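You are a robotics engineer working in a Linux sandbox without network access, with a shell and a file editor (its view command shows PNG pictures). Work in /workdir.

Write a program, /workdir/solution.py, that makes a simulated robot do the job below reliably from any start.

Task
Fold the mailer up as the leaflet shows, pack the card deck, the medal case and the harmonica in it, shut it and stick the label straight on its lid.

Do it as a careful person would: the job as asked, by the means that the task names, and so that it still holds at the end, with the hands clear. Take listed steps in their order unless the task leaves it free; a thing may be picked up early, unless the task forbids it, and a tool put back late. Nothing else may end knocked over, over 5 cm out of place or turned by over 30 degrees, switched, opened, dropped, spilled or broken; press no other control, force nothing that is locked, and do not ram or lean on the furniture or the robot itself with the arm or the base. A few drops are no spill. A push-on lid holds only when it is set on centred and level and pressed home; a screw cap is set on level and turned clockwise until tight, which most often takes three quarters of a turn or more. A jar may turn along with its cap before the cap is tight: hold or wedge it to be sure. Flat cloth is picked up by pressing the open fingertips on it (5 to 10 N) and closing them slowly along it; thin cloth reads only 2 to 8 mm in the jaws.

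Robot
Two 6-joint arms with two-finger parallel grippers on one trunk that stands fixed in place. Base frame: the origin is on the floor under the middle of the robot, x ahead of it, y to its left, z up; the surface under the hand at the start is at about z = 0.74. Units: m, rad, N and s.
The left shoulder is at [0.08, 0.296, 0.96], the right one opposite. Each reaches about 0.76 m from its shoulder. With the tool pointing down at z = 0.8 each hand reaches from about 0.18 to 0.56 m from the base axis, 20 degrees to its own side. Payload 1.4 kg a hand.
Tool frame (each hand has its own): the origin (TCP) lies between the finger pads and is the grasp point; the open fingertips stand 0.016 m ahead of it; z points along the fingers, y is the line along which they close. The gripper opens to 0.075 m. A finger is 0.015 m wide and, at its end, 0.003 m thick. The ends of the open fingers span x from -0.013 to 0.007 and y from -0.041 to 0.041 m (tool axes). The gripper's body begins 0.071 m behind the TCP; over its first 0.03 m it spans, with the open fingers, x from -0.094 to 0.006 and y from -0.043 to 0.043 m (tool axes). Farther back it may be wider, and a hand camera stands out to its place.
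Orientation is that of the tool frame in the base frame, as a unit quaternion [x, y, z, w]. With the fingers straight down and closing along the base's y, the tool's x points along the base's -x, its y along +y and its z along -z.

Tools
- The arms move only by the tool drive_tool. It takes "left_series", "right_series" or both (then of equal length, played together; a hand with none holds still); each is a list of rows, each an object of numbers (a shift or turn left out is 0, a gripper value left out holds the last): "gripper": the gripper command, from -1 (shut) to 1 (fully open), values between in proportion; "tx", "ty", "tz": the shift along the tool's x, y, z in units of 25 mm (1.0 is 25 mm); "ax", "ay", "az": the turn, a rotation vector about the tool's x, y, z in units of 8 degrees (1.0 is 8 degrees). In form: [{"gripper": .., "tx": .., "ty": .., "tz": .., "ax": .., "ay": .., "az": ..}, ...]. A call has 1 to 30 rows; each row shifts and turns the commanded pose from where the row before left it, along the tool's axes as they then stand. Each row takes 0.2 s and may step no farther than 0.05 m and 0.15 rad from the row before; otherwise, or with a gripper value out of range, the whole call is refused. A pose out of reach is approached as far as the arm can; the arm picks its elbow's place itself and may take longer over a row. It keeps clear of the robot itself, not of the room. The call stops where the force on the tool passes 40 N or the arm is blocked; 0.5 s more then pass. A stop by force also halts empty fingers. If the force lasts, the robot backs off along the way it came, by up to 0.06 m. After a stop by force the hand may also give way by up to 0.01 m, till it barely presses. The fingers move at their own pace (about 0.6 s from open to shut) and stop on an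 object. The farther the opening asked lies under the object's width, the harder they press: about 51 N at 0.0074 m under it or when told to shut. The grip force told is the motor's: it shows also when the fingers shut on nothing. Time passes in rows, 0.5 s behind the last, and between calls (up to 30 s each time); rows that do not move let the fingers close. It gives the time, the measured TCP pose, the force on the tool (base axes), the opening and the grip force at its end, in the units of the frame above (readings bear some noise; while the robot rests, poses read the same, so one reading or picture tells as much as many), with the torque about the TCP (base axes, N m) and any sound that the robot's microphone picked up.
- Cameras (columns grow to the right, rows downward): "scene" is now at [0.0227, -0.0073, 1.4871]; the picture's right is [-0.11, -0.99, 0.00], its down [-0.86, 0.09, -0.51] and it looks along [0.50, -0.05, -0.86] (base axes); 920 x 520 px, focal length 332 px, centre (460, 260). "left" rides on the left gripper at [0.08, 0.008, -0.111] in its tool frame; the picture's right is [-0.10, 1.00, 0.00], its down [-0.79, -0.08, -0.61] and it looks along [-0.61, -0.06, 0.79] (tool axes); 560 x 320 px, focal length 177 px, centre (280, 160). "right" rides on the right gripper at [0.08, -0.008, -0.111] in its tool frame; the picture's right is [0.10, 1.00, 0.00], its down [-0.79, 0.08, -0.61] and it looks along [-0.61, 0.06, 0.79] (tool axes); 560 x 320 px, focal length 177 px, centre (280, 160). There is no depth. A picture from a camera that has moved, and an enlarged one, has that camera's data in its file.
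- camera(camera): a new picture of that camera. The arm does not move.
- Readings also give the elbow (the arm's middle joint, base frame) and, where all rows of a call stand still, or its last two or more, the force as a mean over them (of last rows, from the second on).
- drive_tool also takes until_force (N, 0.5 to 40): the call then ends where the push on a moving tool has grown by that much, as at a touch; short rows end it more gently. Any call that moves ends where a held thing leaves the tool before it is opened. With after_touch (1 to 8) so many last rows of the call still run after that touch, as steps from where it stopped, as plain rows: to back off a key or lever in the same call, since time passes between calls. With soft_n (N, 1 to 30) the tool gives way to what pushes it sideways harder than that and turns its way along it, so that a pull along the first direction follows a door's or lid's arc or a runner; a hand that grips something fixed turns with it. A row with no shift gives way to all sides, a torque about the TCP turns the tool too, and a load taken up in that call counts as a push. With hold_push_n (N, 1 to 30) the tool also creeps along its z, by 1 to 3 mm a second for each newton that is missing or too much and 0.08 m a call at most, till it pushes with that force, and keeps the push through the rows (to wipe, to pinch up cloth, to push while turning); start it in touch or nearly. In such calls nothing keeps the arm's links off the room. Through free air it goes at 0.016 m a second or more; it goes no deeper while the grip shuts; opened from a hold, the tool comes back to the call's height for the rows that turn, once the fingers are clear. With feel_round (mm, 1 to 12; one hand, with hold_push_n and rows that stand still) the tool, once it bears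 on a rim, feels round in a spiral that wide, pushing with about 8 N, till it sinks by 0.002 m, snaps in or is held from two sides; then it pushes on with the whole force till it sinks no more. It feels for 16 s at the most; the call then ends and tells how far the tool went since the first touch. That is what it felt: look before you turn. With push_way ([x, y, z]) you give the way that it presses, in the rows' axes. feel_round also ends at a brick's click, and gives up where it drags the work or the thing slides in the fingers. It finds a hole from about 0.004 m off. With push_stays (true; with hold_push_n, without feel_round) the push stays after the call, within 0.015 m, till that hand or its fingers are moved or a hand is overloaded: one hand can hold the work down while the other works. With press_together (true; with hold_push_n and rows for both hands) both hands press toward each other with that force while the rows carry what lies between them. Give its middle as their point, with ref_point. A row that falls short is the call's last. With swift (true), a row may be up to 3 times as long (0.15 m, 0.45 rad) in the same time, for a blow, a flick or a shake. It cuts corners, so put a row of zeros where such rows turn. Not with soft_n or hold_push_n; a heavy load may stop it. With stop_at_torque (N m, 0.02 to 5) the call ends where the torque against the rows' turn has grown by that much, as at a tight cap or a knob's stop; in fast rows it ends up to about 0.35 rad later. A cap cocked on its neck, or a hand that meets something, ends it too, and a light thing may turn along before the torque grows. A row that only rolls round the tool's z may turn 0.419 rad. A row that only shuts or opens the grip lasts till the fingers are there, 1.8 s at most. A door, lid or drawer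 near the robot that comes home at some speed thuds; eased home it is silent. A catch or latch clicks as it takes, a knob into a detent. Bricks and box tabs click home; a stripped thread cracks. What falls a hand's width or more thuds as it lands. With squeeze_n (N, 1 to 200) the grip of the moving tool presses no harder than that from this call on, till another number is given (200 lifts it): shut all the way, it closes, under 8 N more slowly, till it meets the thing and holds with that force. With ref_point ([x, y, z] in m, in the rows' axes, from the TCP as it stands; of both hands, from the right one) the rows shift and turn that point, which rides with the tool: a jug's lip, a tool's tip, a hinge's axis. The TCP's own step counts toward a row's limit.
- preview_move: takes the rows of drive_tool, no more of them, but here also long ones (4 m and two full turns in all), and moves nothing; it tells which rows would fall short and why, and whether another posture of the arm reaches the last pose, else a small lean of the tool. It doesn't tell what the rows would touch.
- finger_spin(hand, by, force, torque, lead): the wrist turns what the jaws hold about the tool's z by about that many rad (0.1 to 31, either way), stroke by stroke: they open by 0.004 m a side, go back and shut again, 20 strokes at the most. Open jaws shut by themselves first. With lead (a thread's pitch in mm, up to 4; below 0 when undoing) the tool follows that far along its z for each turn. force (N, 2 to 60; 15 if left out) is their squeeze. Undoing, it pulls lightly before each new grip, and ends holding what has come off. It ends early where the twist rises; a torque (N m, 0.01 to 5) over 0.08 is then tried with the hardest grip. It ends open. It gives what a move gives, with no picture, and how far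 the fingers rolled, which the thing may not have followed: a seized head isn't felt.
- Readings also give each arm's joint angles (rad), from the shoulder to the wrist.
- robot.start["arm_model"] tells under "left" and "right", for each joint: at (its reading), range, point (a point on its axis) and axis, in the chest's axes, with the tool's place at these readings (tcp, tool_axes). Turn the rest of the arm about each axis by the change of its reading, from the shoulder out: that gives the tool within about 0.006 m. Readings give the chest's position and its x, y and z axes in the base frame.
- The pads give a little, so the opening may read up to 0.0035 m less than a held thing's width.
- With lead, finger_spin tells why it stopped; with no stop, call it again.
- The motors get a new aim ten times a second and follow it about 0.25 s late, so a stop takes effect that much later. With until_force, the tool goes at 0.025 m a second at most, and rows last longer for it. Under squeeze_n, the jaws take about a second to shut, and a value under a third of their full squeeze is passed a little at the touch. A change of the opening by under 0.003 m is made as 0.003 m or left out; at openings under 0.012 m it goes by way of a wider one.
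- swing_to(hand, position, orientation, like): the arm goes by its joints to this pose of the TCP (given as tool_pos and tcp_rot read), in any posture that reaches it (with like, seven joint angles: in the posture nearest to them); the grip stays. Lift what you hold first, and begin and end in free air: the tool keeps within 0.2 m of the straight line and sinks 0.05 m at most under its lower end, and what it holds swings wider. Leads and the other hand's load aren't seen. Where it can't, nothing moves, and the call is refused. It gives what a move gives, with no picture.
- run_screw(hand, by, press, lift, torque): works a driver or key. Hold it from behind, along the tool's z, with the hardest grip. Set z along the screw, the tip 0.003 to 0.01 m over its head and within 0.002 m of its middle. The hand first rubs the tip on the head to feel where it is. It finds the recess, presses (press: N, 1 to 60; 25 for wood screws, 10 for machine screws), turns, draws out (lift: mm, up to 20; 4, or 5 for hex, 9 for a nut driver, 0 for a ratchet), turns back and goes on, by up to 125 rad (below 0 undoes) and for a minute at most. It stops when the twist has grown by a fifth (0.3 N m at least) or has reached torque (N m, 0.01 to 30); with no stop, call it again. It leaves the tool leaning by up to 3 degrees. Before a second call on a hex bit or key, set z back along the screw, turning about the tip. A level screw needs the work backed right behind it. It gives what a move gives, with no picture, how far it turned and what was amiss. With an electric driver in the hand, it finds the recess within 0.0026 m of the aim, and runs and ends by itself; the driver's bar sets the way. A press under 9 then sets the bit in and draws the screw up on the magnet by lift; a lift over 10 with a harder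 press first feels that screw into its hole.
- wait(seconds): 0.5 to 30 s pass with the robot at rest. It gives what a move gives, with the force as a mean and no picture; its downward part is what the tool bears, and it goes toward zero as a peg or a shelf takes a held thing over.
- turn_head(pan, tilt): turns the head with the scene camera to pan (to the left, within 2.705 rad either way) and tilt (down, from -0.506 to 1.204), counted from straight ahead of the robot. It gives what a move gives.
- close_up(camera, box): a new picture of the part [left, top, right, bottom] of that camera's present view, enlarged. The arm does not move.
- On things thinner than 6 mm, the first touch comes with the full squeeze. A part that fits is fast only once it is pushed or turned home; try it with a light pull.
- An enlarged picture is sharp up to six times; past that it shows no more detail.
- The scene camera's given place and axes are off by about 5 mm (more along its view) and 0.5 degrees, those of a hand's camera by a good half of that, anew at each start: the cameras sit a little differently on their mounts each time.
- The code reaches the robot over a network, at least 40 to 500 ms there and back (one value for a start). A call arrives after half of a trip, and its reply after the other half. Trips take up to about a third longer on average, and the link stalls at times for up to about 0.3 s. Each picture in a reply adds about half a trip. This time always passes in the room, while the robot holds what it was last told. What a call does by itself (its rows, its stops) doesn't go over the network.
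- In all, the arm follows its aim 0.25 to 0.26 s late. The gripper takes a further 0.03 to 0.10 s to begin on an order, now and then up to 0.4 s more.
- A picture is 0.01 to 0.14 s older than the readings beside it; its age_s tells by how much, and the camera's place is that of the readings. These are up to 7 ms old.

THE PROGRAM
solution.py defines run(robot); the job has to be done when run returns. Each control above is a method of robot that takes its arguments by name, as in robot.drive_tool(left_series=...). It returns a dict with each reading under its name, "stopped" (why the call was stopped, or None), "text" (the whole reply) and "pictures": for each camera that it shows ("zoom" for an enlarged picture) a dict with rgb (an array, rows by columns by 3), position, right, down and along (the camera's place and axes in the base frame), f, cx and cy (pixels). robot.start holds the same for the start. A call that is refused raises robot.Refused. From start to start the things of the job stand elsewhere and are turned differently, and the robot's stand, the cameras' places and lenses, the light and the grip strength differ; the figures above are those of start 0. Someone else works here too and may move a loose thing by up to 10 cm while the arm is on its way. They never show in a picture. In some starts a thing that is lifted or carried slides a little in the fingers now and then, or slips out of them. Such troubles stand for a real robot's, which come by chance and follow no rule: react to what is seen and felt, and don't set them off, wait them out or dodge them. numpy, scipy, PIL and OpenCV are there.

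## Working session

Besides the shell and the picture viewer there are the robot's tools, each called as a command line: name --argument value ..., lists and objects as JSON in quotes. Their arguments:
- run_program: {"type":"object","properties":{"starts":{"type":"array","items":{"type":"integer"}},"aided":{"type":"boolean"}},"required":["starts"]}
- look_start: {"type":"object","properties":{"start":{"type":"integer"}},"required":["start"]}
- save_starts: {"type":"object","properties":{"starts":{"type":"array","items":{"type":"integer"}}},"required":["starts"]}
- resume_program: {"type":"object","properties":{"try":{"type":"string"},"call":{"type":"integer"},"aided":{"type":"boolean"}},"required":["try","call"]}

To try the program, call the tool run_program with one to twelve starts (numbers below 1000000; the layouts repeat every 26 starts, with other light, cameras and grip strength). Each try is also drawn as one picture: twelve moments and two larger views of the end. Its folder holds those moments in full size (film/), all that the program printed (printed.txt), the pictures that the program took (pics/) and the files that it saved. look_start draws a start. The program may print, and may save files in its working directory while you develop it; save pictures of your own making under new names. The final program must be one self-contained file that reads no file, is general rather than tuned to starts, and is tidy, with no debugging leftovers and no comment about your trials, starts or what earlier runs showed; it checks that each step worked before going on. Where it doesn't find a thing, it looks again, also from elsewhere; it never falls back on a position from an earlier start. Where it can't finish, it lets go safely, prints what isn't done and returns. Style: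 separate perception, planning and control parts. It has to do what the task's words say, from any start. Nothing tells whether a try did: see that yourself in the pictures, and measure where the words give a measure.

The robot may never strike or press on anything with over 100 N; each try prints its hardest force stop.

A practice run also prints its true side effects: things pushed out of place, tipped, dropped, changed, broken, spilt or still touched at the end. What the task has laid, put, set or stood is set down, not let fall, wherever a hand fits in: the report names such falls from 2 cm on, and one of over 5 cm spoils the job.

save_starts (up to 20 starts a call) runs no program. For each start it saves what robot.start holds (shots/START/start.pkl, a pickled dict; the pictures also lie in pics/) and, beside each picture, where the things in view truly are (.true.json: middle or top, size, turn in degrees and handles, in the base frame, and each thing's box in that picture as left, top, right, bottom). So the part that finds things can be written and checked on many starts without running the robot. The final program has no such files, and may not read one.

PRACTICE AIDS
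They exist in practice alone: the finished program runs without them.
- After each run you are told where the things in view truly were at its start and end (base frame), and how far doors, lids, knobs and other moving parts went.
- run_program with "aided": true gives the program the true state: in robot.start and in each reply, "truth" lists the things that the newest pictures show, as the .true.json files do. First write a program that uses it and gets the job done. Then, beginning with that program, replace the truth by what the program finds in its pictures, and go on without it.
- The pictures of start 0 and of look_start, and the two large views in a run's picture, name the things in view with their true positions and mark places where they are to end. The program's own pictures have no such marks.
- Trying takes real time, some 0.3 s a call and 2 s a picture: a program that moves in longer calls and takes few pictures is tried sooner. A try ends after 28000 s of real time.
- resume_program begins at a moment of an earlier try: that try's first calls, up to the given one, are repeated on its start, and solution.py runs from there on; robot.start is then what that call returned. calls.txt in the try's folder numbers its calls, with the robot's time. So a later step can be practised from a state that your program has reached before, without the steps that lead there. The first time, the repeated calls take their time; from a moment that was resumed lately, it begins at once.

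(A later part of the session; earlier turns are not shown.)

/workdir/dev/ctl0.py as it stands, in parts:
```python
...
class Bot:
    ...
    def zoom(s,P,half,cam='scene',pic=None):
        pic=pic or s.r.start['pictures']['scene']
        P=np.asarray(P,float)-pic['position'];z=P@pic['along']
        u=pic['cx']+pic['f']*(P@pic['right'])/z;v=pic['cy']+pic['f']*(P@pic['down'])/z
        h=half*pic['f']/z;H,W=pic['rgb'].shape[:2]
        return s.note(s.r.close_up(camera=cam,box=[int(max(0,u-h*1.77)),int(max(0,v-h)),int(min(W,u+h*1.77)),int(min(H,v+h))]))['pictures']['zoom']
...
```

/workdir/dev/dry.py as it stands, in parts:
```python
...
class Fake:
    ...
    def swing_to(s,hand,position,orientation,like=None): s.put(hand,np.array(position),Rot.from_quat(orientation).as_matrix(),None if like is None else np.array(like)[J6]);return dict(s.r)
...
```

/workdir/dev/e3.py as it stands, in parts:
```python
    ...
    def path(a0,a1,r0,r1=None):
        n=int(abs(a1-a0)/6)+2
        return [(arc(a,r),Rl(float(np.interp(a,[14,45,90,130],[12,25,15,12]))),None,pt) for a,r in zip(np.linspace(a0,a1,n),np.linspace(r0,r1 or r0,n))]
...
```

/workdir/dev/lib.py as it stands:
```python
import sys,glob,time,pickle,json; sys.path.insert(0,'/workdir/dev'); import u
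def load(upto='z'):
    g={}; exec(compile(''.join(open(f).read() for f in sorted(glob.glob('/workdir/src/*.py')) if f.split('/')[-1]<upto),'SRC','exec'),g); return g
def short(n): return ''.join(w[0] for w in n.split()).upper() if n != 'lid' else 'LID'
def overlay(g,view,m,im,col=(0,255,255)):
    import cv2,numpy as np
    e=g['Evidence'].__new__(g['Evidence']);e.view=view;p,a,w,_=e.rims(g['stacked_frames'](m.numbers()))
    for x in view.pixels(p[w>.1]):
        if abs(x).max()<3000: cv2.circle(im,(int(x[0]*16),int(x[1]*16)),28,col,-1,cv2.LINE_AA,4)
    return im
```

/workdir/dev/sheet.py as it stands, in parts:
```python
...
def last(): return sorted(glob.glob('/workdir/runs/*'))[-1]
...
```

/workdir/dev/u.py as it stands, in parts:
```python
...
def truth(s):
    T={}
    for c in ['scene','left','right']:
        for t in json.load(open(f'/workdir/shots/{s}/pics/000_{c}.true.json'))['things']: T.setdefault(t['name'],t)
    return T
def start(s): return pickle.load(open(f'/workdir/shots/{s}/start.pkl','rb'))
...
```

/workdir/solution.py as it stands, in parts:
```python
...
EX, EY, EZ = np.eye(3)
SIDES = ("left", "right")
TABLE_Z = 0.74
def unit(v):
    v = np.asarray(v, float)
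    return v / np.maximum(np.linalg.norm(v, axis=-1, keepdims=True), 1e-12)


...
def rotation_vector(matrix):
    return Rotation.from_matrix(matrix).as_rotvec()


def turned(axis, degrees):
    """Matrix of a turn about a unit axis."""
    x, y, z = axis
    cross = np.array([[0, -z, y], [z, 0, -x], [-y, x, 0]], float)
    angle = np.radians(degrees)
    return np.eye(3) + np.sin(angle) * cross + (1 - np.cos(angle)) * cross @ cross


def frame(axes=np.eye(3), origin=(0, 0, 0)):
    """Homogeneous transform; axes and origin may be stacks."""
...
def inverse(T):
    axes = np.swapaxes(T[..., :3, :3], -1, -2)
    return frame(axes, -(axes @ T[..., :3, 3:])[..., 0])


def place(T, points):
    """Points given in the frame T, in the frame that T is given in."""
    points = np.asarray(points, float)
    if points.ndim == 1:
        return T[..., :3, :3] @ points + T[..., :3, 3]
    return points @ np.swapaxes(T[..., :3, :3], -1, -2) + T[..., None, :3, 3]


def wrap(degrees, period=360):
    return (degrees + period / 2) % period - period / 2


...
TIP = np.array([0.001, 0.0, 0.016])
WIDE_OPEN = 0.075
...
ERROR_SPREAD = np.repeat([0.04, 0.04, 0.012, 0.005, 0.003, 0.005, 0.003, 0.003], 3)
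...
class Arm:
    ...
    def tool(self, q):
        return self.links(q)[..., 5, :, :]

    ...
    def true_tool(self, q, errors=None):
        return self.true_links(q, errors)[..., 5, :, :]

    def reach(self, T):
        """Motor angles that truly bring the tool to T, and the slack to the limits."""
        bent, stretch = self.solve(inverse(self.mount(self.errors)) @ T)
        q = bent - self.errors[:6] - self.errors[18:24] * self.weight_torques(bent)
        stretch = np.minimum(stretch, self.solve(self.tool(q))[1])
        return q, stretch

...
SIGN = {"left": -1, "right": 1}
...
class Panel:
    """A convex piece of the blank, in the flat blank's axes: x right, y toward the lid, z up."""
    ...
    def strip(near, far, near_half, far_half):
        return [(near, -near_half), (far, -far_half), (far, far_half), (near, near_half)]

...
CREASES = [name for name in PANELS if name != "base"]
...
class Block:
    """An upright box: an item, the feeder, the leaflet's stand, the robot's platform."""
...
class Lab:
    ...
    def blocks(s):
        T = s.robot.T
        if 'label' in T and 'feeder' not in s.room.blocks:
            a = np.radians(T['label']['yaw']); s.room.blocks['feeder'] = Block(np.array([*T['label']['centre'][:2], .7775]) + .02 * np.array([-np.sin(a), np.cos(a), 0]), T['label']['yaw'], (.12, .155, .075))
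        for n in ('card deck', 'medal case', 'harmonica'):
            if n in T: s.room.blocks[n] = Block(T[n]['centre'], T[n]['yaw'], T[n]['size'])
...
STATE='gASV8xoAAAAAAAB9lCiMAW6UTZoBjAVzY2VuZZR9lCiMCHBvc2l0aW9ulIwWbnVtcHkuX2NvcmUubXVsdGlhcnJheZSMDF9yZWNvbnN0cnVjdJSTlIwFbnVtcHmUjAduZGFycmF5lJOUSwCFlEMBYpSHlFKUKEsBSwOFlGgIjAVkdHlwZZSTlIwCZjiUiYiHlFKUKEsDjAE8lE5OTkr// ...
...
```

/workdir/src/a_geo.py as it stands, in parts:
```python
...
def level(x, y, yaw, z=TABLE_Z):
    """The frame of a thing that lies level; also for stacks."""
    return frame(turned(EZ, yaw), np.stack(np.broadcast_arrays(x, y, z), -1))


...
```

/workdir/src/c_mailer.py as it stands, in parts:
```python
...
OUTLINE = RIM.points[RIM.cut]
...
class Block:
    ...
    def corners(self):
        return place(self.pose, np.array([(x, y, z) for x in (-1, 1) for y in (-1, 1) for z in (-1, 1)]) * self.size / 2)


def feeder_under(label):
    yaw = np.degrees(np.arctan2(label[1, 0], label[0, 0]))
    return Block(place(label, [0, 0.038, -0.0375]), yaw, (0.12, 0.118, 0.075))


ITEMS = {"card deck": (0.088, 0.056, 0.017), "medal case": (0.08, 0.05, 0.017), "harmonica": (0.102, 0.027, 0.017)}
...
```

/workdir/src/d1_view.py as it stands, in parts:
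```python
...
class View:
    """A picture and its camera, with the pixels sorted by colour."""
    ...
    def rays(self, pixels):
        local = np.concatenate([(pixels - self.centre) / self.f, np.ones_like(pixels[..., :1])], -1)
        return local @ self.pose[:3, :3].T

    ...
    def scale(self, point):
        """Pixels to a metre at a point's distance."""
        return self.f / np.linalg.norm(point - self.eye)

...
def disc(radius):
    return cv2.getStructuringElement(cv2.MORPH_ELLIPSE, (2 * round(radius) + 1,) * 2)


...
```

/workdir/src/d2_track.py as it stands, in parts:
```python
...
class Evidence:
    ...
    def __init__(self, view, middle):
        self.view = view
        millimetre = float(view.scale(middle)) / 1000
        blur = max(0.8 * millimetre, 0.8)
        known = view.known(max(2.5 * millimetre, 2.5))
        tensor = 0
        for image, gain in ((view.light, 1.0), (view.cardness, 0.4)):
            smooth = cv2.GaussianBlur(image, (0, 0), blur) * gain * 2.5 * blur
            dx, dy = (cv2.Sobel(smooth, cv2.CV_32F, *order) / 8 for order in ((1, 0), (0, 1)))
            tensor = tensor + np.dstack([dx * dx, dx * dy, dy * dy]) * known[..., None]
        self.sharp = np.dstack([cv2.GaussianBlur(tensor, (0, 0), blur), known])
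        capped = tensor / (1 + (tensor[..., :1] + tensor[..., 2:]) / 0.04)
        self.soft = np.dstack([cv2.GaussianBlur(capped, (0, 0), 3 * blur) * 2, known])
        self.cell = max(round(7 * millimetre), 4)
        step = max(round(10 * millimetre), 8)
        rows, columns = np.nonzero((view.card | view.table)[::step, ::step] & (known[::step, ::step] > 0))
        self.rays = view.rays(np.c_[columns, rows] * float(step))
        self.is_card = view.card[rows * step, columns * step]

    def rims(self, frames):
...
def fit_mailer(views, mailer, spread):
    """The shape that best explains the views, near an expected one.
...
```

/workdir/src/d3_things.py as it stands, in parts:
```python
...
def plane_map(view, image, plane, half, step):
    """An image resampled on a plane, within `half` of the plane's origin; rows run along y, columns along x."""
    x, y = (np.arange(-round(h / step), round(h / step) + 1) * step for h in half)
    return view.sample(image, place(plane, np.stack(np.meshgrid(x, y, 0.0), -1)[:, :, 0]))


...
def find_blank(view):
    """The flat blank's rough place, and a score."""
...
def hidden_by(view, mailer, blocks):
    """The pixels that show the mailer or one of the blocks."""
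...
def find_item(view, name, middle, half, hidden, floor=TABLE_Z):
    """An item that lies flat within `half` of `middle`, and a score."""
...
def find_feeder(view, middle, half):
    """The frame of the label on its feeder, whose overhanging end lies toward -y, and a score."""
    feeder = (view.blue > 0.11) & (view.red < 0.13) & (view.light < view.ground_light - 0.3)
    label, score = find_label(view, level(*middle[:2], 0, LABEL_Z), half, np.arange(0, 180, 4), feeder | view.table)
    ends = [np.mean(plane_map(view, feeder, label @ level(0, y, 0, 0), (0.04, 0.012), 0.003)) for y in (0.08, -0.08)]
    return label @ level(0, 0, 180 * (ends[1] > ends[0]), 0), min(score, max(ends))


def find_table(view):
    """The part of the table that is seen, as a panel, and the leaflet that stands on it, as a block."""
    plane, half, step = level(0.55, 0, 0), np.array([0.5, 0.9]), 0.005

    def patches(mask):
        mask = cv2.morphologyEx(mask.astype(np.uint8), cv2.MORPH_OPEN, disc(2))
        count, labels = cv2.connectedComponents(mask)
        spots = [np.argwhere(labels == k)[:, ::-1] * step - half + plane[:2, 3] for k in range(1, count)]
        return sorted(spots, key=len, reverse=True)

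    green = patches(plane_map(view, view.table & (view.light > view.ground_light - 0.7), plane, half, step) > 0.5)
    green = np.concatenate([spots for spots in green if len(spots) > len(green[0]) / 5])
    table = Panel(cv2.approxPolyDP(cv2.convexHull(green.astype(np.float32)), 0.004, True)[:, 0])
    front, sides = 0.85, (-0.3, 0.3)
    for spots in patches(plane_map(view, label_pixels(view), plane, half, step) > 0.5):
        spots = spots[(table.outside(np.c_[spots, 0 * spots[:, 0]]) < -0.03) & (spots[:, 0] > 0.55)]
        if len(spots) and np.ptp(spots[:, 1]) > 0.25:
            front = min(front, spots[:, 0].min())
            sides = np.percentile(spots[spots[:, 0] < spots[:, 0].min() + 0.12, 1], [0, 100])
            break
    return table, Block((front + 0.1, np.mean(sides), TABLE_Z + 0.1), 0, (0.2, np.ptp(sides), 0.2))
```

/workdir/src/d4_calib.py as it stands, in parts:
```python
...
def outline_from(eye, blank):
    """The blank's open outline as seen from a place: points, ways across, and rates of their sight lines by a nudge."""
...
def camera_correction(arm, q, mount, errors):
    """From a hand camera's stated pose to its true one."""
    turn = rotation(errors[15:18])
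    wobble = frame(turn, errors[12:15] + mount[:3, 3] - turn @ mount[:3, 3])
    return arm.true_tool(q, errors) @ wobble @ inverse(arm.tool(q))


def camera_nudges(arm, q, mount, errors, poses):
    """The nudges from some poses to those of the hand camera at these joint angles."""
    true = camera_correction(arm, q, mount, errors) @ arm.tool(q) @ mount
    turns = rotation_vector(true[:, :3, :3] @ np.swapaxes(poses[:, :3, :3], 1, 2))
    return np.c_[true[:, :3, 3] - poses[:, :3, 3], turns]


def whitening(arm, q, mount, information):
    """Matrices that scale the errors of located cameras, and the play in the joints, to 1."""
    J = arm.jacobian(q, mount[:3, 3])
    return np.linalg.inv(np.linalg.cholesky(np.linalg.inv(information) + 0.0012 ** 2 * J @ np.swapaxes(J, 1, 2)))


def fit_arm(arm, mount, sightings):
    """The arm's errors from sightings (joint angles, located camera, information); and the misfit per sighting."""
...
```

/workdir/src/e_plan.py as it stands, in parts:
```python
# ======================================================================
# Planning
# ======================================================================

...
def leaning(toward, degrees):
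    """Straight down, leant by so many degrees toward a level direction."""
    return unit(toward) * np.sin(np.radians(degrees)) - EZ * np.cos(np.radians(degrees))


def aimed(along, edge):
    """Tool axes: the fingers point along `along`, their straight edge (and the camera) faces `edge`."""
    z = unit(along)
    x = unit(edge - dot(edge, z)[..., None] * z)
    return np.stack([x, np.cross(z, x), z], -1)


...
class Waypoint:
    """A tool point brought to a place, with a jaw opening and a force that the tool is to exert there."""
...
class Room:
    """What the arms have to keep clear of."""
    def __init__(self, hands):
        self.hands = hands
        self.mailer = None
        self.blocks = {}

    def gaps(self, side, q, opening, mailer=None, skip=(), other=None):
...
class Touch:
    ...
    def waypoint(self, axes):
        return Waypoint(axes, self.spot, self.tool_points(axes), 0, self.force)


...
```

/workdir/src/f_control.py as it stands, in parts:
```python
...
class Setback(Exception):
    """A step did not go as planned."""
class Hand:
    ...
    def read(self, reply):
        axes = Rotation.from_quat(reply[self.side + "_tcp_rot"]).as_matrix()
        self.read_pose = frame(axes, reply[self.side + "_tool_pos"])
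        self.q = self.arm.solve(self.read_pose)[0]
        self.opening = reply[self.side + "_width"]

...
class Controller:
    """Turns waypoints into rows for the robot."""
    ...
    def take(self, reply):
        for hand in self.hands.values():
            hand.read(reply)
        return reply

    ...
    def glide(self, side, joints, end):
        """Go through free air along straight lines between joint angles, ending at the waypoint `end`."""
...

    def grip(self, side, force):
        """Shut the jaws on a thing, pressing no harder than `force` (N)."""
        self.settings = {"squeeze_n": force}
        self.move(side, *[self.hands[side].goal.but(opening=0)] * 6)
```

```bash
cd /workdir && cat exp/p3.py exp/pack1.py; ls runs/062*/pics | head -5; python3 - <<'E'
import json,glob
f=sorted(glob.glob('/workdir/runs/062*/pics/*zoom.json'))[0]
print(open(f).read()[:700])
import cv2;print(cv2.imread(f[:-5]+'.png').shape)
E
python3 - <<'E'
import sys;sys.path.insert(0,'/workdir/dev');import u
for S in range(26):
    T=u.truth(S);print(S,*['%s %.2f %+.2f %+4.0f |'%(n[0],*T[n]['centre'][:2],T[n]['yaw']) for n in ('mailer','card deck','medal case','harmonica','label')])
E
```

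```text
PAD = np.array([-.002, 0, .009])
def grasps(item):
    out = []
    for flip in (0, 180):
        for tilt in (-30, -15, 0, 12, 24, 36, 48):
            A = aimed(-EZ, turned(EZ, flip) @ EX) @ turned(EY, -tilt); low = (A @ (TIP_CORNERS - PAD).T)[2].min()
            out.append(frame(A, EZ * (.003 - item.size[2] / 2 - low) - A @ PAD))
    return np.array(out)
def rate_poses(room, side, T, opening, lift, skip):
    arm = room.hands[side].arm; shape = T.shape[:-2]; T = T.reshape(-1, 4, 4); score = np.full(len(T), .02)
    for up in (0, lift / 2, lift):
        q, slack = arm.reach(frame(T[:, :3, :3], T[:, :3, 3] + up * EZ)); score = np.minimum(score, slack * .08); live = score > 0
        if live.any():
            g = room.gaps(side, q[live], opening, skip=[*skip, 'arm']); g.pop('table')
            score[live] = np.minimum(score[live], np.min([np.minimum(*p) for p in g.values()], 0))
    return score.reshape(shape)
def plan_transfer(room, side, name, places, under=()):
    item = room.blocks[name]; G = grasps(item); skip = [name, 'base', *under]
    pick = rate_poses(room, side, item.pose @ G, WIDE_OPEN, .03, skip)
    put = rate_poses(room, side, places[:, None] @ G, item.size[1] + .012, .09, skip)
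    score = np.minimum(pick, put) + .1 * (pick + put) - .01 * abs(places[:, None, 2, 1]); k, g = np.unravel_index(score.argmax(), score.shape)
    log('   check transfer', name, side, k, g, mm(pick[g]), mm(put[k, g]), np.round(inverse(room.mailer.pose) @ places[k], 2)[:3, :2].T.ravel())
    return G[g], places[k]
def held(T, **k): return Waypoint(T[:3, :3], place(T, PAD), PAD, **k)
def transfer(b, side, name, G, to):
    c = b.c; item = b.room.blocks[name]; h = b.hands[side]; w = held(item.pose @ G, opening=WIDE_OPEN)
    b.travel(side, w.but(.035 * EZ)); c.move(side, w); b.st(side, 'at item'); c.grip(side, 12); b.st(side, 'gripped'); w = w.but(opening=0)
    b.room.blocks.pop(name); a, d = item.size[0] / 2 - .01, item.size[1] / 2 - .01; I = inverse(G)
    h.arm.load = capsule_spheres([(5, place(I, [-a, y, 0]), place(I, [a, y, 0]), .012) for y in (-d, d)])
    c.move(side, w.but(.03 * EZ)); b.st(side, 'lifted'); w = held(to @ G, opening=0)
    b.travel(side, w.but(EZ * (TABLE_Z + .11 - to[2, 3]))); c.move(side, w.but(.01 * EZ), pace=.012); c.move(side, w, w.but(force=-2 * EZ), pace=.005); b.st(side, 'set')
    h.arm.load = NO_LOAD; w = w.but(opening=item.size[1] + .012); c.settings = {'squeeze_n': 200}
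    c.move(side, *[w.but(force=-1 * EZ)] * 3, w.but(EZ * (TABLE_Z + .11 - to[2, 3])), pace=.012)
    b.room.blocks[name] = Block(to[:3, 3], np.degrees(np.arctan2(to[1, 0], to[0, 0])), item.size)
def pack(b):
    under = []
    for k, (name, side) in enumerate((('card deck', 'left'), ('medal case', 'left'), ('harmonica', 'right'))):
        m = b.m; yaws = [a for a in range(0, 360, 15) if name != 'harmonica' or abs(wrap(a, 180)) < 50]
        half = b.room.blocks[name].size[1] / 2; most = np.degrees(.0035 / half)
        places = np.array([m.pose @ frame(turned(EZ, a) @ turned(EX, r), (0, .0, .0015 + .0085 + .017 * k + half * abs(np.sin(np.radians(r))))) for a in yaws for r in (0, most, -most)])
        if k == 2: park(b, 'left')
        transfer(b, side, name, *plan_transfer(b.room, side, name, places, under)); under.append(name)
    park(b, 'right'); b.look('packed', half=.15); log([(n, b.robot.T[n]['centre'], b.robot.T[n]['yaw']) for n in under]); b.save('packed')
def run(robot):
    b = Lab(robot, CAL12); dry_look(b); b.room.blocks['harmonica'] = Block((.296, -.279, .748), -154, (.102, .027, .017)); pack(b)
491_left.json
491_left.png
495_left.json
495_left.png
497_left.json
{"position": [0.0205, 0.0034, 1.4848], "right": [0.0513, -0.9987, 0.0], "down": [-0.8774, -0.0451, -0.4776], "along": [0.4769, 0.0245, -0.8786], "f": 3225.4, "cx": 374.6, "cy": 364.8, "age_s": 0.038}
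(520, 920, 3)
0 m 0.51 +0.15 -164 | c 0.41 +0.36 -161 | m 0.61 +0.40  -10 | h 0.44 -0.41  -82 | l 0.49 -0.24 -114 |
1 m 0.41 -0.02  -50 | c 0.52 +0.40 -108 | m 0.64 +0.28 +101 | h 0.35 -0.29  -45 | l 0.46 -0.36  -73 |
2 m 0.37 -0.08  -68 | c 0.37 +0.32  +80 | m 0.56 +0.20   -4 | h 0.34 -0.37 -158 | l 0.56 -0.47  -71 |
3 m 0.33 -0.07 -108 | c 0.41 +0.39 +166 | m 0.49 +0.22  -22 | h 0.24 -0.43 +170 | l 0.35 -0.48 -103 |
4 m 0.27 -0.22 -108 | c 0.49 +0.13 -155 | m 0.26 +0.17  +31 | h 0.35 -0.52 -121 | l 0.48 -0.51  -87 |
5 m 0.39 -0.14  -57 | c 0.33 +0.30  +21 | m 0.50 +0.21  -28 | h 0.30 -0.48 +169 | l 0.61 -0.36 -108 |
6 m 0.43 +0.13 -141 | c 0.48 +0.39   -5 | m 0.28 +0.30 -149 | h 0.31 -0.38  -93 | l 0.46 -0.32  -88 |
7 m 0.37 -0.01  +56 | c 0.39 +0.44 +118 | m 0.51 +0.29  -82 | h 0.36 -0.41 -129 | l 0.45 -0.47  -80 |
8 m 0.44 +0.10 +129 | c 0.43 +0.48  -61 | m 0.42 +0.33 +180 | h 0.36 -0.33  +55 | l 0.57 -0.25  -86 |
9 m 0.39 +0.09 -128 | c 0.43 +0.40 -117 | m 0.62 +0.30 +122 | h 0.37 -0.17 -123 | l 0.62 -0.27  -63 |
10 m 0.31 +0.14 -116 | c 0.24 +0.38  -27 | m 0.51 +0.39  -79 | h 0.34 -0.23  +99 | l 0.45 -0.20 -107 |
11 m 0.40 +0.03  -59 | c 0.37 +0.38 +123 | m 0.69 +0.24  +52 | h 0.39 -0.29 -121 | l 0.63 -0.39  -52 |
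12 m 0.41 +0.03  -87 | c 0.47 +0.44 -139 | m 0.60 +0.33 -174 | h 0.30 -0.27 -151 | l 0.52 -0.32  -88 |
13 m 0.42 +0.13 -144 | c 0.29 +0.34  +21 | m 0.39 +0.48 -148 | h 0.38 -0.33 -113 | l 0.49 -0.30  -92 |
14 m 0.38 -0.00 -111 | c 0.55 +0.35 -173 | m 0.43 +0.30 -116 | h 0.40 -0.30  +69 | l 0.62 -0.43  -86 |
15 m 0.42 -0.07  +63 | c 0.29 +0.42 +114 | m 0.65 +0.24  -25 | h 0.24 -0.35  +91 | l 0.41 -0.37 -105 |
16 m 0.42 -0.10  +19 | c 0.50 +0.30 +123 | m 0.37 +0.26 -137 | h 0.26 -0.37  -60 | l 0.35 -0.39  -72 |
17 m 0.46 -0.08  +29 | c 0.53 +0.36  -14 | m 0.40 +0.33 +162 | h 0.44 -0.49   -6 | l 0.48 -0.35  -61 |
18 m 0.32 -0.05  -93 | c 0.47 +0.26 -178 | m 0.39 +0.38 -110 | h 0.60 -0.23 -115 | l 0.43 -0.46  -50 |
19 m 0.40 +0.08 -134 | c 0.31 +0.28  -95 | m 0.38 +0.45   -8 | h 0.25 -0.30 +162 | l 0.57 -0.34  -52 |
20 m 0.42 -0.07  -25 | c 0.23 +0.30   -8 | m 0.42 +0.29  -88 | h 0.38 -0.45 +109 | l 0.51 -0.47  -63 |
21 m 0.46 +0.10  -49 | c 0.37 +0.54  -80 | m 0.52 +0.43 +175 | h 0.35 -0.31  -46 | l 0.62 -0.18  -99 |
22 m 0.41 -0.00  -27 | c 0.48 +0.47 +120 | m 0.37 +0.39 +160 | h 0.60 -0.26 +151 | l 0.38 -0.39  -79 |
23 m 0.38 +0.03  -49 | c 0.29 +0.30  +61 | m 0.50 +0.36 -169 | h 0.33 -0.45 +170 | l 0.60 -0.34 -126 |
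24 m 0.42 -0.19  -74 | c 0.64 +0.07 +131 | m 0.40 +0.36 +161 | h 0.54 -0.54 +106 | l 0.63 -0.42  -78 |
25 m 0.49 +0.09  -56 | c 0.57 +0.43  -10 | m 0.40 +0.40 +145 | h 0.42 -0.45 +166 | l 0.39 -0.28  -92 |
```

```bash
cd /workdir && grep -n -A6 "def resync" exp/p5.py; cat dev/fake.py; cat dev/lg; cat dev/cal12n.py | cut -c1-600
```

```text
69:def resync(b, side):
70-    h = b.hands[side]; before = h.arm.solve(h.command)[0] - h.q; t = b.robot.last['time']
71-    b.c.take(b.robot.swing_to(hand=side, position=[float(v) for v in h.command[:3, 3]], orientation=[float(v) for v in Rotation.from_matrix(h.command[:3, :3]).as_quat()]))
72-    log('resync', side, mm(before), mm(h.arm.solve(h.command)[0] - h.q), b.robot.last['time'] - t)
73-def tuck_touches(m, x=.01, t=.036):
74-    l0, t0 = m.angles['lid'], m.angles['tuck flap']; T = []; l1 = max(l0, 40)
75-    for k, lid, tuck in ramp([(-10, l0, t0 - 25), (0, l0, t0), (15, l0, t0 + 15), (50, l1 + 2, 118), (80, 66, 118)], 5):
"""Dry run of solution.py on an ideal robot (no physics)."""
import sys,os,pickle,json,numpy as np
sys.path.insert(0,'/workdir/dev');import u
from scipy.spatial.transform import Rotation as Ro
S=int(sys.argv[1])
if S<0: sys.exit()
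class R:
    class Refused(Exception): pass
    def __init__(s):
        s.start=u.start(S);s.start['truth']=list(u.truth(S).values());s.r={k:v for k,v in s.start.items() if k not in('truth','pictures')};s.rows=0
    def drive_tool(s,**k):
        for h in('left','right'):
            for w in k.get(h+'_series') or []:
                A=Ro.from_quat(s.r[h+'_tcp_rot']);t=np.array([w.get(a,0) for a in('tx','ty','tz')])*.025;v=np.radians([w.get(a,0)*8 for a in('ax','ay','az')])
                assert np.linalg.norm(t)<=.05 and np.linalg.norm(v)<=.15
                s.r[h+'_tool_pos']=list(s.r[h+'_tool_pos']+A.apply(t));s.r[h+'_tcp_rot']=list((A*Ro.from_rotvec(v)).as_quat());s.rows+=1
                if 'gripper' in w: s.r[h+'_width']=(w['gripper']+1)/2*.075
        return dict(s.r)
    def __getattr__(s,n): return lambda **k:dict(s.r,pictures=s.start['pictures'])
os.makedirs('/tmp/dry',exist_ok=True);os.chdir('/tmp/dry')
g={'DRY':True};exec(compile(open('/workdir/solution.py').read(),'/workdir/solution.py','exec'),g);r=R()
if 'STATE' in g:
    import base64;st=pickle.loads(base64.b64decode(g['STATE']))
    for h in('left','right'):
        for d in(r.r,r.start): d[h+'_tool_pos']=list(st[h]['command'][:3,3]);d[h+'_tcp_rot']=list(Ro.from_matrix(st[h]['command'][:3,:3]).as_quat())
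g['run'](r)
L=[l for l in open('log.txt') if any(w in l for w in('check','UNREACH','NOROUTE','DRY'))];print(''.join(L[:60]),'rows',r.rows)
#!/usr/bin/env python3
import sys,glob,re
d=sorted(glob.glob('/workdir/runs/%s*'%('%03d_'%int(sys.argv[1]) if len(sys.argv)>1 else '')))[-1];print(d);old={}
for l in open(d+'/log.txt'):
    if l.startswith('   check'): continue
    if 'LOOK' in l and '{' in l:
        a=eval(l[l.index('{'):]);b={k:v for k,v in a.items() if '?' not in k and abs(old.get(k,0)-v)>.7};old.update(b)
        l=l[:l.index('{')].replace(' tilt 0','')+' '.join('%s=%g'%x for x in b.items())+'\n'
    print(re.sub(r' +',' ',l)[:220].rstrip())
CAL12={'left': [-0.00502, -0.0004, 0.00063, -0.01226, -0.02272, 0.0643, 0.01258, -0.01458, 0.00045, -0.00223, 0.00259, -0.00201, -0.00571, 0.00225, 0.00225, 0.00366, -0.00453, -0.0018, 0.0, 0.00067, 0.00103, 0.00698, 0.00292, 1e-05], 'right': [-0.01413, 0.02237, -0.02175, -0.0573, -0.03018, -0.0041, -0.00303, -0.01863, 0.00125, -0.01281, -0.0009, 0.0002, -0.00416, -0.00158, 0.00254, -0.00032, 0.00088, 0.0005, 0.0, -0.00024, 0.00333, 0.0051, 0.00095, -6e-05]}
```

```bash
cd /workdir && cp -r src old/src8 && git mv -k src/e_plan.py src/e1_room.py 2>/dev/null || mv src/e_plan.py src/e1_room.py
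python3 - <<'E'
def sub(p,a,b,n=1):
    p='/workdir/src/'+p;s=open(p).read();assert a in s,(p,a);open(p,'w').write(s.replace(a,b,n))
s=open('/workdir/src/d3_things.py').read()
i=s.index('def find_table')
s=s[:i]+'''def find_table(view):
    """The part of the table top that is seen, as a panel, and how far ahead it is free of the leaflet."""
    plane, half, step = level(0.55, 0, 0), np.array([0.5, 0.9]), 0.005
    green, card = (plane_map(view, mask, plane, half, step) > 0.5
                   for mask in (view.table & (view.light > view.ground_light - 0.7), view.card))
    count, labels = cv2.connectedComponents(cv2.morphologyEx(green.astype(np.uint8), cv2.MORPH_OPEN, disc(2)))
    patches = [np.argwhere(labels == k)[:, ::-1] * step - half + plane[:2, 3] for k in range(1, count)]
    spots = np.concatenate([patch for patch in patches if len(patch) > max(map(len, patches)) / 8])
    table = Panel(cv2.approxPolyDP(cv2.convexHull(spots.astype(np.float32)), 0.004, True)[:, 0])
    depths = [spots[np.abs(spots[:, 1] - y) < 0.03, 0].max(initial=0) for y in np.arange(-0.2, 0.3, 0.02)]
    return table, max(np.percentile(depths, 15), 0.72)
'''
s=s.replace('''    green, card = (plane_map(view, mask, plane, half, step) > 0.5
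                   for mask in (view.table & (view.light > view.ground_light - 0.7), view.card))
''','''    green = plane_map(view, view.table & (view.light > view.ground_light - 0.7), plane, half, step) > 0.5
''')
open('/workdir/src/d3_things.py','w').write(s)
sub('e1_room.py','''    """Straight down, leant by so many degrees toward a level direction."""
    return unit(toward) * np.sin(np.radians(degrees)) - EZ * np.cos(np.radians(degrees))''','''    """Straight down, leant by so many degrees toward a level direction."""
    angle = np.radians(degrees)[..., None]
    return unit(toward) * np.sin(angle) - EZ * np.cos(angle)''')
sub('e1_room.py','''# Planning
''','''# Planning: room for the arms
''')
sub('e1_room.py','''        self.mailer = None
''','''        self.mailer = None
        self.table = None
''')
sub('d2_track.py','''        self.rays = view.rays(np.c_[columns, rows] * float(step))
        self.is_card = view.card[rows * step, columns * step]''','''        rays = view.rays(np.c_[columns, rows] * float(step))
        near = np.linalg.norm(np.cross(unit(rays), middle - view.eye), axis=1) < 0.33
        self.rays, self.is_card = rays[near], view.card[rows * step, columns * step][near]''')
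sub('f_control.py','''    def grip(self, side, force):''','''    def confirm(self, side):
        """Restate the command in absolute terms, as the robot alters rows that come too near itself."""
        command = self.hands[side].command
        try:
            self.take(self.robot.swing_to(hand=side, position=command[:3, 3].tolist(),
                                          orientation=Rotation.from_matrix(command[:3, :3]).as_quat().tolist()))
        except self.robot.Refused:
            pass

    def grip(self, side, force):''')
E
cat > src/d5_eyes.py <<'E'


# ======================================================================
# Perception: the cameras
# ======================================================================

class Eyes:
    """Takes pictures, and keeps what is known about the cameras."""

    def __init__(self, robot, hands):
        self.robot, self.hands = robot, hands
        first = {name: View(picture) for name, picture in robot.start["pictures"].items()}
        self.tints = {name: view.tint for name, view in first.items()}
        self.mounts = {side: inverse(hands[side].read_pose) @ first[side].stated for side in SIDES}
        self.scene = first["scene"]
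        self.scene_correction = np.eye(4)

    def overview(self):
        picture = self.robot.camera(camera="scene")["pictures"]["scene"]
        self.scene = View(picture, self.scene_correction, self.tints["scene"])
        return self.scene

    def close_up(self, points, border):
        """An enlarged view from the head that holds the points and a border (m) around them."""
        size, pixels = self.scene.size, self.scene.pixels(np.reshape(points, (-1, 3)))
        extent = np.ptp(pixels, axis=0) + 2 * border * self.scene.scale(np.reshape(points, (-1, 3)).mean(0))
        extent = size * np.clip(np.max(extent / size), 1 / 7, 1)
        corner = np.clip((pixels.min(0) + pixels.max(0) - extent) / 2, 0, size - extent)
        reply = self.robot.close_up(camera="scene", box=np.r_[corner, corner + extent].astype(int).tolist())
        return View(reply["pictures"]["zoom"], self.scene_correction, self.tints["scene"])

    def from_hand(self, side, tint_known=True):
        hand = self.hands[side]
        correction = camera_correction(hand.arm, hand.q, self.mounts[side], hand.arm.errors)
        picture = self.robot.camera(camera=side)["pictures"][side]
        return View(picture, correction, self.tints[side] if tint_known else None)
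E
cat > src/e2_layout.py <<'E'


# ======================================================================
# Planning: where things go
# ======================================================================

def outward(arm, points):
    return unit((points - arm.base) * [1, 1, 0])


def poking(arm, points, lean=20):
    """Tool axes in the arm's own plane, leant away from the shoulder."""
    return aimed(leaning(outward(arm, points), lean), -outward(arm, points))


def plan_sightings(room, side, mount, count):
    """Joint angles from which pictures of the flat blank tell most about the arm's errors."""
    arm, random, tries = room.hands[side].arm, np.random.default_rng(0), 2500
    tips = random.uniform([0.24, -0.3, TABLE_Z + 0.14], [0.58, 0.3, TABLE_Z + 0.22], (tries, 3)) + 0.3 * arm.base * EY
    ways = turned(EZ, random.uniform(0, 360, (2, tries))) @ EX
    poses = frame(aimed(leaning(ways[0], random.uniform(0, 60, tries)), ways[1]), tips)
    q, slack = arm.reach(poses)
    low_q, low_slack = arm.reach(frame(poses[:, :3, :3], tips - 0.13 * EZ))
    q, low_q = q[slack > 0.2], low_q[low_slack > 0.1][:200]
    gaps = room.gaps(side, q, WIDE_OPEN)
    q = q[(np.minimum(*gaps["table"]) > 0.115) & (np.min([np.minimum(*pair) for pair in gaps.values()], 0) > 0.04)]
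    cameras, information = arm.true_tool(q) @ mount, []
    for camera in cameras:
        points, _, rates = outline_from(camera[:3, 3], room.mailer)
        x, y, z = place(inverse(camera), points).T
        seen = rates[(np.abs(x) < 1.4 * z) & (y > -0.8 * z) & (y < 0.3 * z) & (points[:, 0] > 0.2)]
        information.append(seen.T @ seen / 0.006 ** 2 * (len(seen) > 60) + np.eye(6))
    white, nudges = whitening(arm, q, mount, np.array(information)), 1e-3 * np.diag(ERROR_SPREAD)
    rates = white @ np.stack([camera_nudges(arm, q, mount, arm.errors + d, cameras) for d in nudges], -1) / 1e-3
    gains = np.swapaxes(rates, 1, 2) @ rates
    tip_rates = np.stack([place(arm.true_tool(low_q, arm.errors + d) - arm.true_tool(low_q), TIP) for d in nudges], -1)
    tip_rates = tip_rates.reshape(-1, len(nudges))
    known, chosen = np.eye(len(nudges)), []
    for _ in range(count):
        best = np.argmin(np.sum(np.linalg.inv(known + gains) * (tip_rates.T @ tip_rates), axis=(1, 2)))
        known = known + gains[best]
        chosen.append(q[best])
        q, gains = np.delete(q, best, 0), np.delete(gains, best, 0)
    tour = [room.hands[side].aim]
    while chosen:
        tour.append(chosen.pop(np.argmin([np.abs(angles - tour[-1]).max() for angles in chosen])))
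    return tour[1:]
E
cat > src/g1_bench.py <<'E'


# ======================================================================
# The job: moves and looks that all steps share
# ======================================================================

class Bench:
    """The robot at its table: control, cameras and the picture of the room that they share."""

    def __init__(self, robot):
        self.robot = robot
        self.control = Controller(robot)
        self.hands = self.control.hands
        self.eyes = Eyes(robot, self.hands)
        self.room = Room(self.hands)
        self.label = None

    @property
    def mailer(self):
        return self.room.mailer

    def travel(self, side, waypoint, margin=0.02, skip=(), exact=True):
        """Take a hand through free air to a waypoint."""
        hand = self.hands[side]
        q, slack = hand.arm.reach(waypoint.pose)
        opening = max(hand.opening, waypoint.opening or 0)
        route = self.room.route(side, hand.aim, q, opening, margin, skip) if slack > -0.02 else None
        if route is None:
            raise Setback(f"the {side} hand has no clear way")
        self.control.glide(side, route, waypoint)
        if exact:
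            self.control.confirm(side)

    def park(self, side, spot=(0.25, 0.33, 0.92)):
        spot = np.array(spot) * [1, -SIGN[side], 1]
        self.travel(side, Waypoint(poking(self.hands[side].arm, spot, 10), spot), exact=False)
E
cat > src/g2_survey.py <<'E'


# ======================================================================
# The job: finding things and calibrating
# ======================================================================

LOOKOUTS = ((0.22, 0.41, 1.02), (0.33, 0.17, 1.04), (0.42, 0.4, 1.04), (0.23, 0.24, 1.0))
FLAT = [0.3] * len(CREASES)


def look_out(bench, lookout):
    for side in SIDES:
        bench.park(side, lookout)
    return bench.eyes.overview()


def measure_blank(bench, rough):
    view = bench.eyes.close_up(place(rough.pose, OUTLINE), 0.03)
    bench.room.mailer, _, wrong = fit_mailer([view], rough, np.r_[0.01, 0.01, 2.4, FLAT])
    return view, wrong


def find_mailer(bench):
    """Find the table and the flat blank on it, and set the head's camera right by the blank."""
    bench.control.take(bench.robot.turn_head(pan=0, tilt=1.05))
    for lookout in LOOKOUTS:
        view = look_out(bench, lookout)
        bench.room.table, depth = find_table(view)
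        right, left = np.percentile(bench.room.table.corners[:, 1], [0, 100])
        bench.room.blocks.update({"leaflet": Block((depth + 0.1, 0, TABLE_Z), 0, (0.2, 2, 0.5)),
                                  "left end": Block((0.5, max(left, 0.5) + 0.12, TABLE_Z), 0, (2, 0.2, 2)),
                                  "right end": Block((0.5, min(right, -0.5) - 0.15, TABLE_Z), 0, (2, 0.2, 0.2))})
        rough, score = find_blank(view)
        if score > 0.45:
            view, wrong = measure_blank(bench, rough)
            if locate_camera(view, bench.mailer, np.repeat([0.006, 0.009], 3)) is not None:
                bench.eyes.scene_correction = view.pose @ inverse(view.stated)
                return
    raise Setback("the mailer is not to be seen")


def calibrate(bench, side):
    """Learn an arm's errors from what its camera sees of the flat blank."""
    hand, eyes, blank = bench.hands[side], bench.eyes, bench.mailer
    sightings, tints = [], [eyes.tints[side]]
    for q in plan_sightings(bench.room, side, eyes.mounts[side], 9):
        pose = hand.arm.true_tool(q)
        bench.travel(side, Waypoint(pose[:3, :3], place(pose, TIP), opening=WIDE_OPEN), 0.05, exact=False)
        view = eyes.from_hand(side, tint_known=False)
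        tints.append(view.tint)
        information = locate_camera(view, blank, np.repeat([0.015, 0.05] if len(sightings) < 3 else [0.01, 0.025], 3))
        if information is not None:
            sightings.append((hand.q, view.pose, information))
            hand.arm.errors, misfits = fit_arm(hand.arm, eyes.mounts[side], sightings)
    eyes.tints[side] = np.median(tints, axis=0)
    bench.park(side, LOOKOUTS[0])
    measure_blank(bench, find_blank(eyes.overview())[0])
    moved = np.abs(bench.mailer.pose - blank.pose)
    if moved[:2, 3].max() > 0.002 or moved[0, :2].max() > 0.01:
        raise Setback("the mailer has moved")
    if len(sightings) < 6 or np.median(misfits) > 2.5:
        raise Setback(f"the {side} hand's camera does not agree with its arm")
    return sightings, misfits


def sight_thing(bench, name, view, middle, half):
    """Note where an item or the label lies, if the view shows it well enough."""
    room = bench.room
    if name == "label":
        label, score = find_feeder(view, middle, half)
        if score > 0.5:
            bench.label, room.blocks["feeder"] = label, feeder_under(label)
        return score > 0.5
    others = [block for other, block in room.blocks.items() if other != name and other in (*ITEMS, "feeder")]
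    item, score = find_item(view, name, middle, half, hidden_by(view, room.mailer, others))
    if score > 0.55:
        room.blocks[name] = item
    return score > 0.55


def find_things(bench, names):
    """Look for things all over the table, with the arms here and there, till each one has been seen."""
    missing = list(names)
    for lookout in LOOKOUTS:
        view = look_out(bench, lookout)
        for name in list(missing):
            if sight_thing(bench, name, view, (0.47, 0), (0.33, 0.68)):
                middle = bench.label[:3, 3] if name == "label" else bench.room.blocks[name].centre
                if sight_thing(bench, name, bench.eyes.close_up(middle, 0.11), middle, (0.03, 0.03)):
                    missing.remove(name)
        if not missing:
            return
    raise Setback("not to be seen: " + ", ".join(missing))
E
cat > dev/h2.py <<'E'


# ---------------------------------------------------------------- dev harness
import pickle, base64, time, traceback
np.set_printoptions(suppress=True, linewidth=200)
LOG = open('log.txt', 'w')
def log(*a): print(*a, file=LOG, flush=True)
def mm(v): return np.round(np.asarray(v) * 1e3, 1) if np.ndim(v) else round(float(v) * 1e3, 1)
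def short(n): return ''.join(w[0] for w in n.split()).upper() if n != 'lid' else 'LID'
class Spy:
    def __init__(s, robot, n0=0):
        s._r = robot; s.start = robot.start; s.Refused = robot.Refused; s.n = n0; s.T = {}; s.fresh = {}; s.last = robot.start; s.seen = set(); s.pics = 0
        s.note(robot.start)
    def note(s, r):
        t = r.get('truth') or []
        if isinstance(t, dict): t = t.get('things', [])
        if t: s.fresh = {x['name']: x for x in t}; s.T.update(s.fresh)
        for l in r.get('text', '').split('\n'):
            if l.strip() and not l.startswith(('time', 'left_', 'right_', 'chest', 'head pan', 'left joints allow', 'right joints allow', 'taken')) and 'of its own' not in l and 'pic' not in l:
                log('   TEXT', s.n, l[:200])
        if r.get('stopped'): log('   STOP', s.n, r['stopped'])
    def __getattr__(s, name):
        f = getattr(s._r, name)
        def call(**k):
            try: r = f(**k)
            except s.Refused as e: log('   REFUSED', s.n, name, str(e)[:200]); raise
            s.n += 1; s.note(r); s.pics += name in ('camera', 'close_up')
            if 'left_tool_pos' in r: s.last = r
            return r
        return call
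def freeze(o, memo):
    if isinstance(o, Spy): return ('@robot',)
    if isinstance(o, dict): return {k: freeze(v, memo) for k, v in o.items()}
    if isinstance(o, list): return [freeze(v, memo) for v in o]
    if type(o).__name__ in globals() and hasattr(o, '__dict__'):
        if id(o) in memo: return ('@ref', id(o))
        memo[id(o)] = 1
        return ('@obj', id(o), type(o).__name__, {k: freeze(v, memo) for k, v in vars(o).items() if not (isinstance(o, View) and np.size(v) > 999)})
    return o
def thaw(o, memo):
    if isinstance(o, dict): return {k: thaw(v, memo) for k, v in o.items()}
    if isinstance(o, list): return [thaw(v, memo) for v in o]
    if isinstance(o, tuple) and len(o) and isinstance(o[0], str) and o[0][0] == '@':
        if o[0] == '@robot': return memo['robot']
        if o[0] == '@obj':
            x = memo[o[1]] = object.__new__(globals()[o[2]]); vars(x).update(thaw(o[3], memo))
        return memo[o[1]]
    return o
def checkpoint(b, name):
    pickle.dump({'n': b.robot.n, 'T': b.robot.T, 'name': name, 'bench': freeze(b, {})}, open(f'cp_{name}.pkl', 'wb'))
    log('CHECKPOINT', name, b.robot.n, 'pics', b.robot.pics, 't %.0f' % b.robot.last.get('time', 0), 'cpu %.0f' % time.process_time())
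def make_bench(robot):
    if 'STATE' not in globals(): return Bench(Spy(robot))
    st = pickle.loads(base64.b64decode(STATE)); spy = Spy(robot, st['n']); spy.T = st['T']
    return thaw(st['bench'], {'robot': spy})
def yaw_of(T): return np.degrees(np.arctan2(T[1, 0], T[0, 0]))
def log_things(b):
    T = b.robot.T
    for n, P, per in [('mailer', b.mailer.pose, 360), ('label', b.label, 360)] + [(n, b.room.blocks[n].pose, 180) for n in ITEMS if n in b.room.blocks]:
        if n in T and P is not None: log('  THING', n, np.round(P[:2, 3], 3), '%.0f' % yaw_of(P), 'err', mm(P[:2, 3] - T[n]['centre'][:2]), '%.1f' % wrap(yaw_of(P) - T[n]['yaw'], per))
E
cat > exp/s1.py <<'E'
_lc = locate_camera
def locate_camera(view, blank, spread):
    before = view.pose; r = _lc(view, blank, spread)
    log('  locate', r is not None, mm(view.eye - before[:3, 3]), np.round(np.degrees(rotation_vector(view.pose[:3, :3] @ before[:3, :3].T)), 1), np.round(view.tint, 2)); return r
def run(robot):
    b = make_bench(robot)
    try:
        find_mailer(b); log('leaflet', b.room.blocks['leaflet'].centre[0] - .1, b.room.table.corners[:, :2].min(0), b.room.table.corners[:, :2].max(0)); checkpoint(b, 'found')
        for side in SIDES:
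            s, mis = calibrate(b, side); log(side, np.round(mis, 1), np.round(b.hands[side].arm.errors, 4).tolist()); pickle.dump((s, b.eyes.mounts[side]), open(side + '.pkl', 'wb'))
        checkpoint(b, 'calibrated')
        find_things(b, ['label', *ITEMS]); log_things(b); checkpoint(b, 'things')
    except Exception: log(traceback.format_exc())
E
cat > dev/mk <<'E'
#!/usr/bin/env python3
# usage: dev/mk exp [run:checkpoint[:start]] -> solution.py
import sys,glob,base64,os,pickle
os.chdir('/workdir');a=sys.argv[1:]
src=''.join(open(f).read() for f in sorted(glob.glob('src/*.py'))+['dev/h2.py'])
if len(a)>1:
    r,c=a[1].split(':');f=glob.glob('runs/%03d_*/cp_%s.pkl'%(int(r),c))[0];b=open(f,'rb').read()
    src+='\nSTATE=%r\n'%base64.b64encode(b).decode();print('resume',os.path.dirname(f),'call',pickle.loads(b)['n'])
for e in a[0].split('+'): src+='\n'+open(f'exp/{e}.py').read()
open('solution.py','w').write(src);compile(src,'solution.py','exec')
E
dev/mk s1; cat > dev/t.py <<'E'
from lib import *; g=load(); globals().update(g)
for S in (0,4,12,24):
    st=u.start(S)
    class R: start=st
    b=Bench(R); v=b.eyes.scene; b.room.mailer=find_blank(v)[0]; print(find_table(v)[1])
    for s in SIDES:
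        for L in LOOKOUTS:
            p=np.array(L)*[1,-SIGN[s],1];q,sl=b.hands[s].arm.reach(Waypoint(poking(b.hands[s].arm,p,10),p).pose)
            if S==0: print(s,L,round(sl,2),{k:round(min(x),3) for k,x in b.room.gaps(s,q,.075).items()})
        p=np.array(LOOKOUTS[0])*[1,-SIGN[s],1];b.hands[s].q=b.hands[s].aim=b.hands[s].arm.reach(Waypoint(poking(b.hands[s].arm,p,10),p).pose)[0]
    for s in SIDES:
        t=time.time();Q=plan_sightings(b.room,s,b.eyes.mounts[s],9);print(S,s,round(time.time()-t,1))
        if S==12: print(np.round(np.c_[Q,b.hands[s].arm.tool(np.array(Q))[:,:3,3]],2))
E
cd dev && python3 t.py
```

```text
0.72
left (0.22, 0.41, 1.02) 0.12 {'table': np.float64(0.279), 'platform': np.float64(0.1), 'trunk': np.float64(0.124), 'mailer': np.float64(0.314), 'arm': np.float64(0.349)}
left (0.33, 0.17, 1.04) 0.06 {'table': np.float64(0.298), 'platform': np.float64(0.111), 'trunk': np.float64(0.129), 'mailer': np.float64(0.296), 'arm': np.float64(0.096)}
left (0.42, 0.4, 1.04) -0.06 {'table': np.float64(0.285), 'platform': np.float64(0.098), 'trunk': np.float64(0.201), 'mailer': np.float64(0.308), 'arm': np.float64(0.333)}
left (0.23, 0.24, 1.0) 0.18 {'table': np.float64(0.259), 'platform': np.float64(0.089), 'trunk': np.float64(0.16), 'mailer': np.float64(0.265), 'arm': np.float64(0.193)}
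right (0.22, 0.41, 1.02) 0.12 {'table': np.float64(0.279), 'platform': np.float64(0.1), 'trunk': np.float64(0.123), 'mailer': np.float64(0.405), 'arm': np.float64(0.407)}
right (0.33, 0.17, 1.04) 0.06 {'table': np.float64(0.298), 'platform': np.float64(0.111), 'trunk': np.float64(0.129), 'mailer': np.float64(0.316), 'arm': np.float64(0.406)}
right (0.42, 0.4, 1.04) -0.06 {'table': np.float64(0.285), 'platform': np.float64(0.098), 'trunk': np.float64(0.201), 'mailer': np.float64(0.363), 'arm': np.float64(0.498)}
right (0.23, 0.24, 1.0) 0.18 {'table': np.float64(0.259), 'platform': np.float64(0.089), 'trunk': np.float64(0.16), 'mailer': np.float64(0.332), 'arm': np.float64(0.42)}
0 left 0.6
0 right 0.5
0.72
4 left 0.7
4 right 0.5
0.72
12 left 0.7
[[-0.89  0.13  2.27  0.77  0.55  0.4   0.31  0.37  0.94]
 [ 0.04  0.32  2.21  0.78  0.75  1.26  0.31  0.14  0.89]
 [-0.21  0.63  1.58  1.23  0.87  1.65  0.44  0.24  0.91]
 [ 0.03  0.12  2.43  0.13  0.69  1.73  0.37  0.14  0.93]
 [ 0.56 -0.4   2.7  -0.16  1.58  1.63  0.33  0.08  0.95]
 [ 0.95  0.87  0.99  0.8   1.49  1.63  0.35 -0.21  0.91]
 [ 0.17  0.99  0.84  1.01  0.72  0.04  0.54  0.09  0.91]
 [ 0.27  0.59  1.5   0.8   1.67 -1.57  0.53  0.23  0.88]
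 [ 0.61  0.37  1.95  1.05  2.53 -1.31  0.39  0.26  0.95]]
12 right 0.5
[[ 0.12  0.43  1.78  1.29  2.21  0.49  0.32 -0.25  0.91]
 [-0.42  0.59  1.53  0.53  1.43  1.16  0.54 -0.15  0.89]
 [-0.68 -0.07  2.65 -0.32  1.69  1.76  0.37 -0.08  0.9 ]
 [ 0.01 -0.68  2.65  0.43  1.95  1.26  0.32 -0.28  0.93]
 [-0.51  0.01  2.69 -0.37  0.85  1.72  0.4  -0.27  0.92]
 [ 0.13 -0.45  2.52  0.59  2.41 -0.21  0.27 -0.2   0.95]
 [-0.07  0.56  1.72  1.27  2.1  -1.44  0.35 -0.16  0.89]
 [-0.82  0.83  1.05  1.31  1.6  -1.67  0.34  0.07  0.88]
 [-0.51  0.96  0.94  1.32  2.57 -0.26  0.37  0.04  0.94]]
0.7400000000000001
24 left 0.6
24 right 0.5
```

```bash
cd /workdir && sed -i 's/^LOOKOUTS = .*/LOOKOUTS = ((0.22, 0.41, 1.01), (0.33, 0.17, 1.0), (0.4, 0.42, 0.96), (0.23, 0.24, 1.0))/' src/g2_survey.py && dev/mk s1
```

```text
(no output)
```

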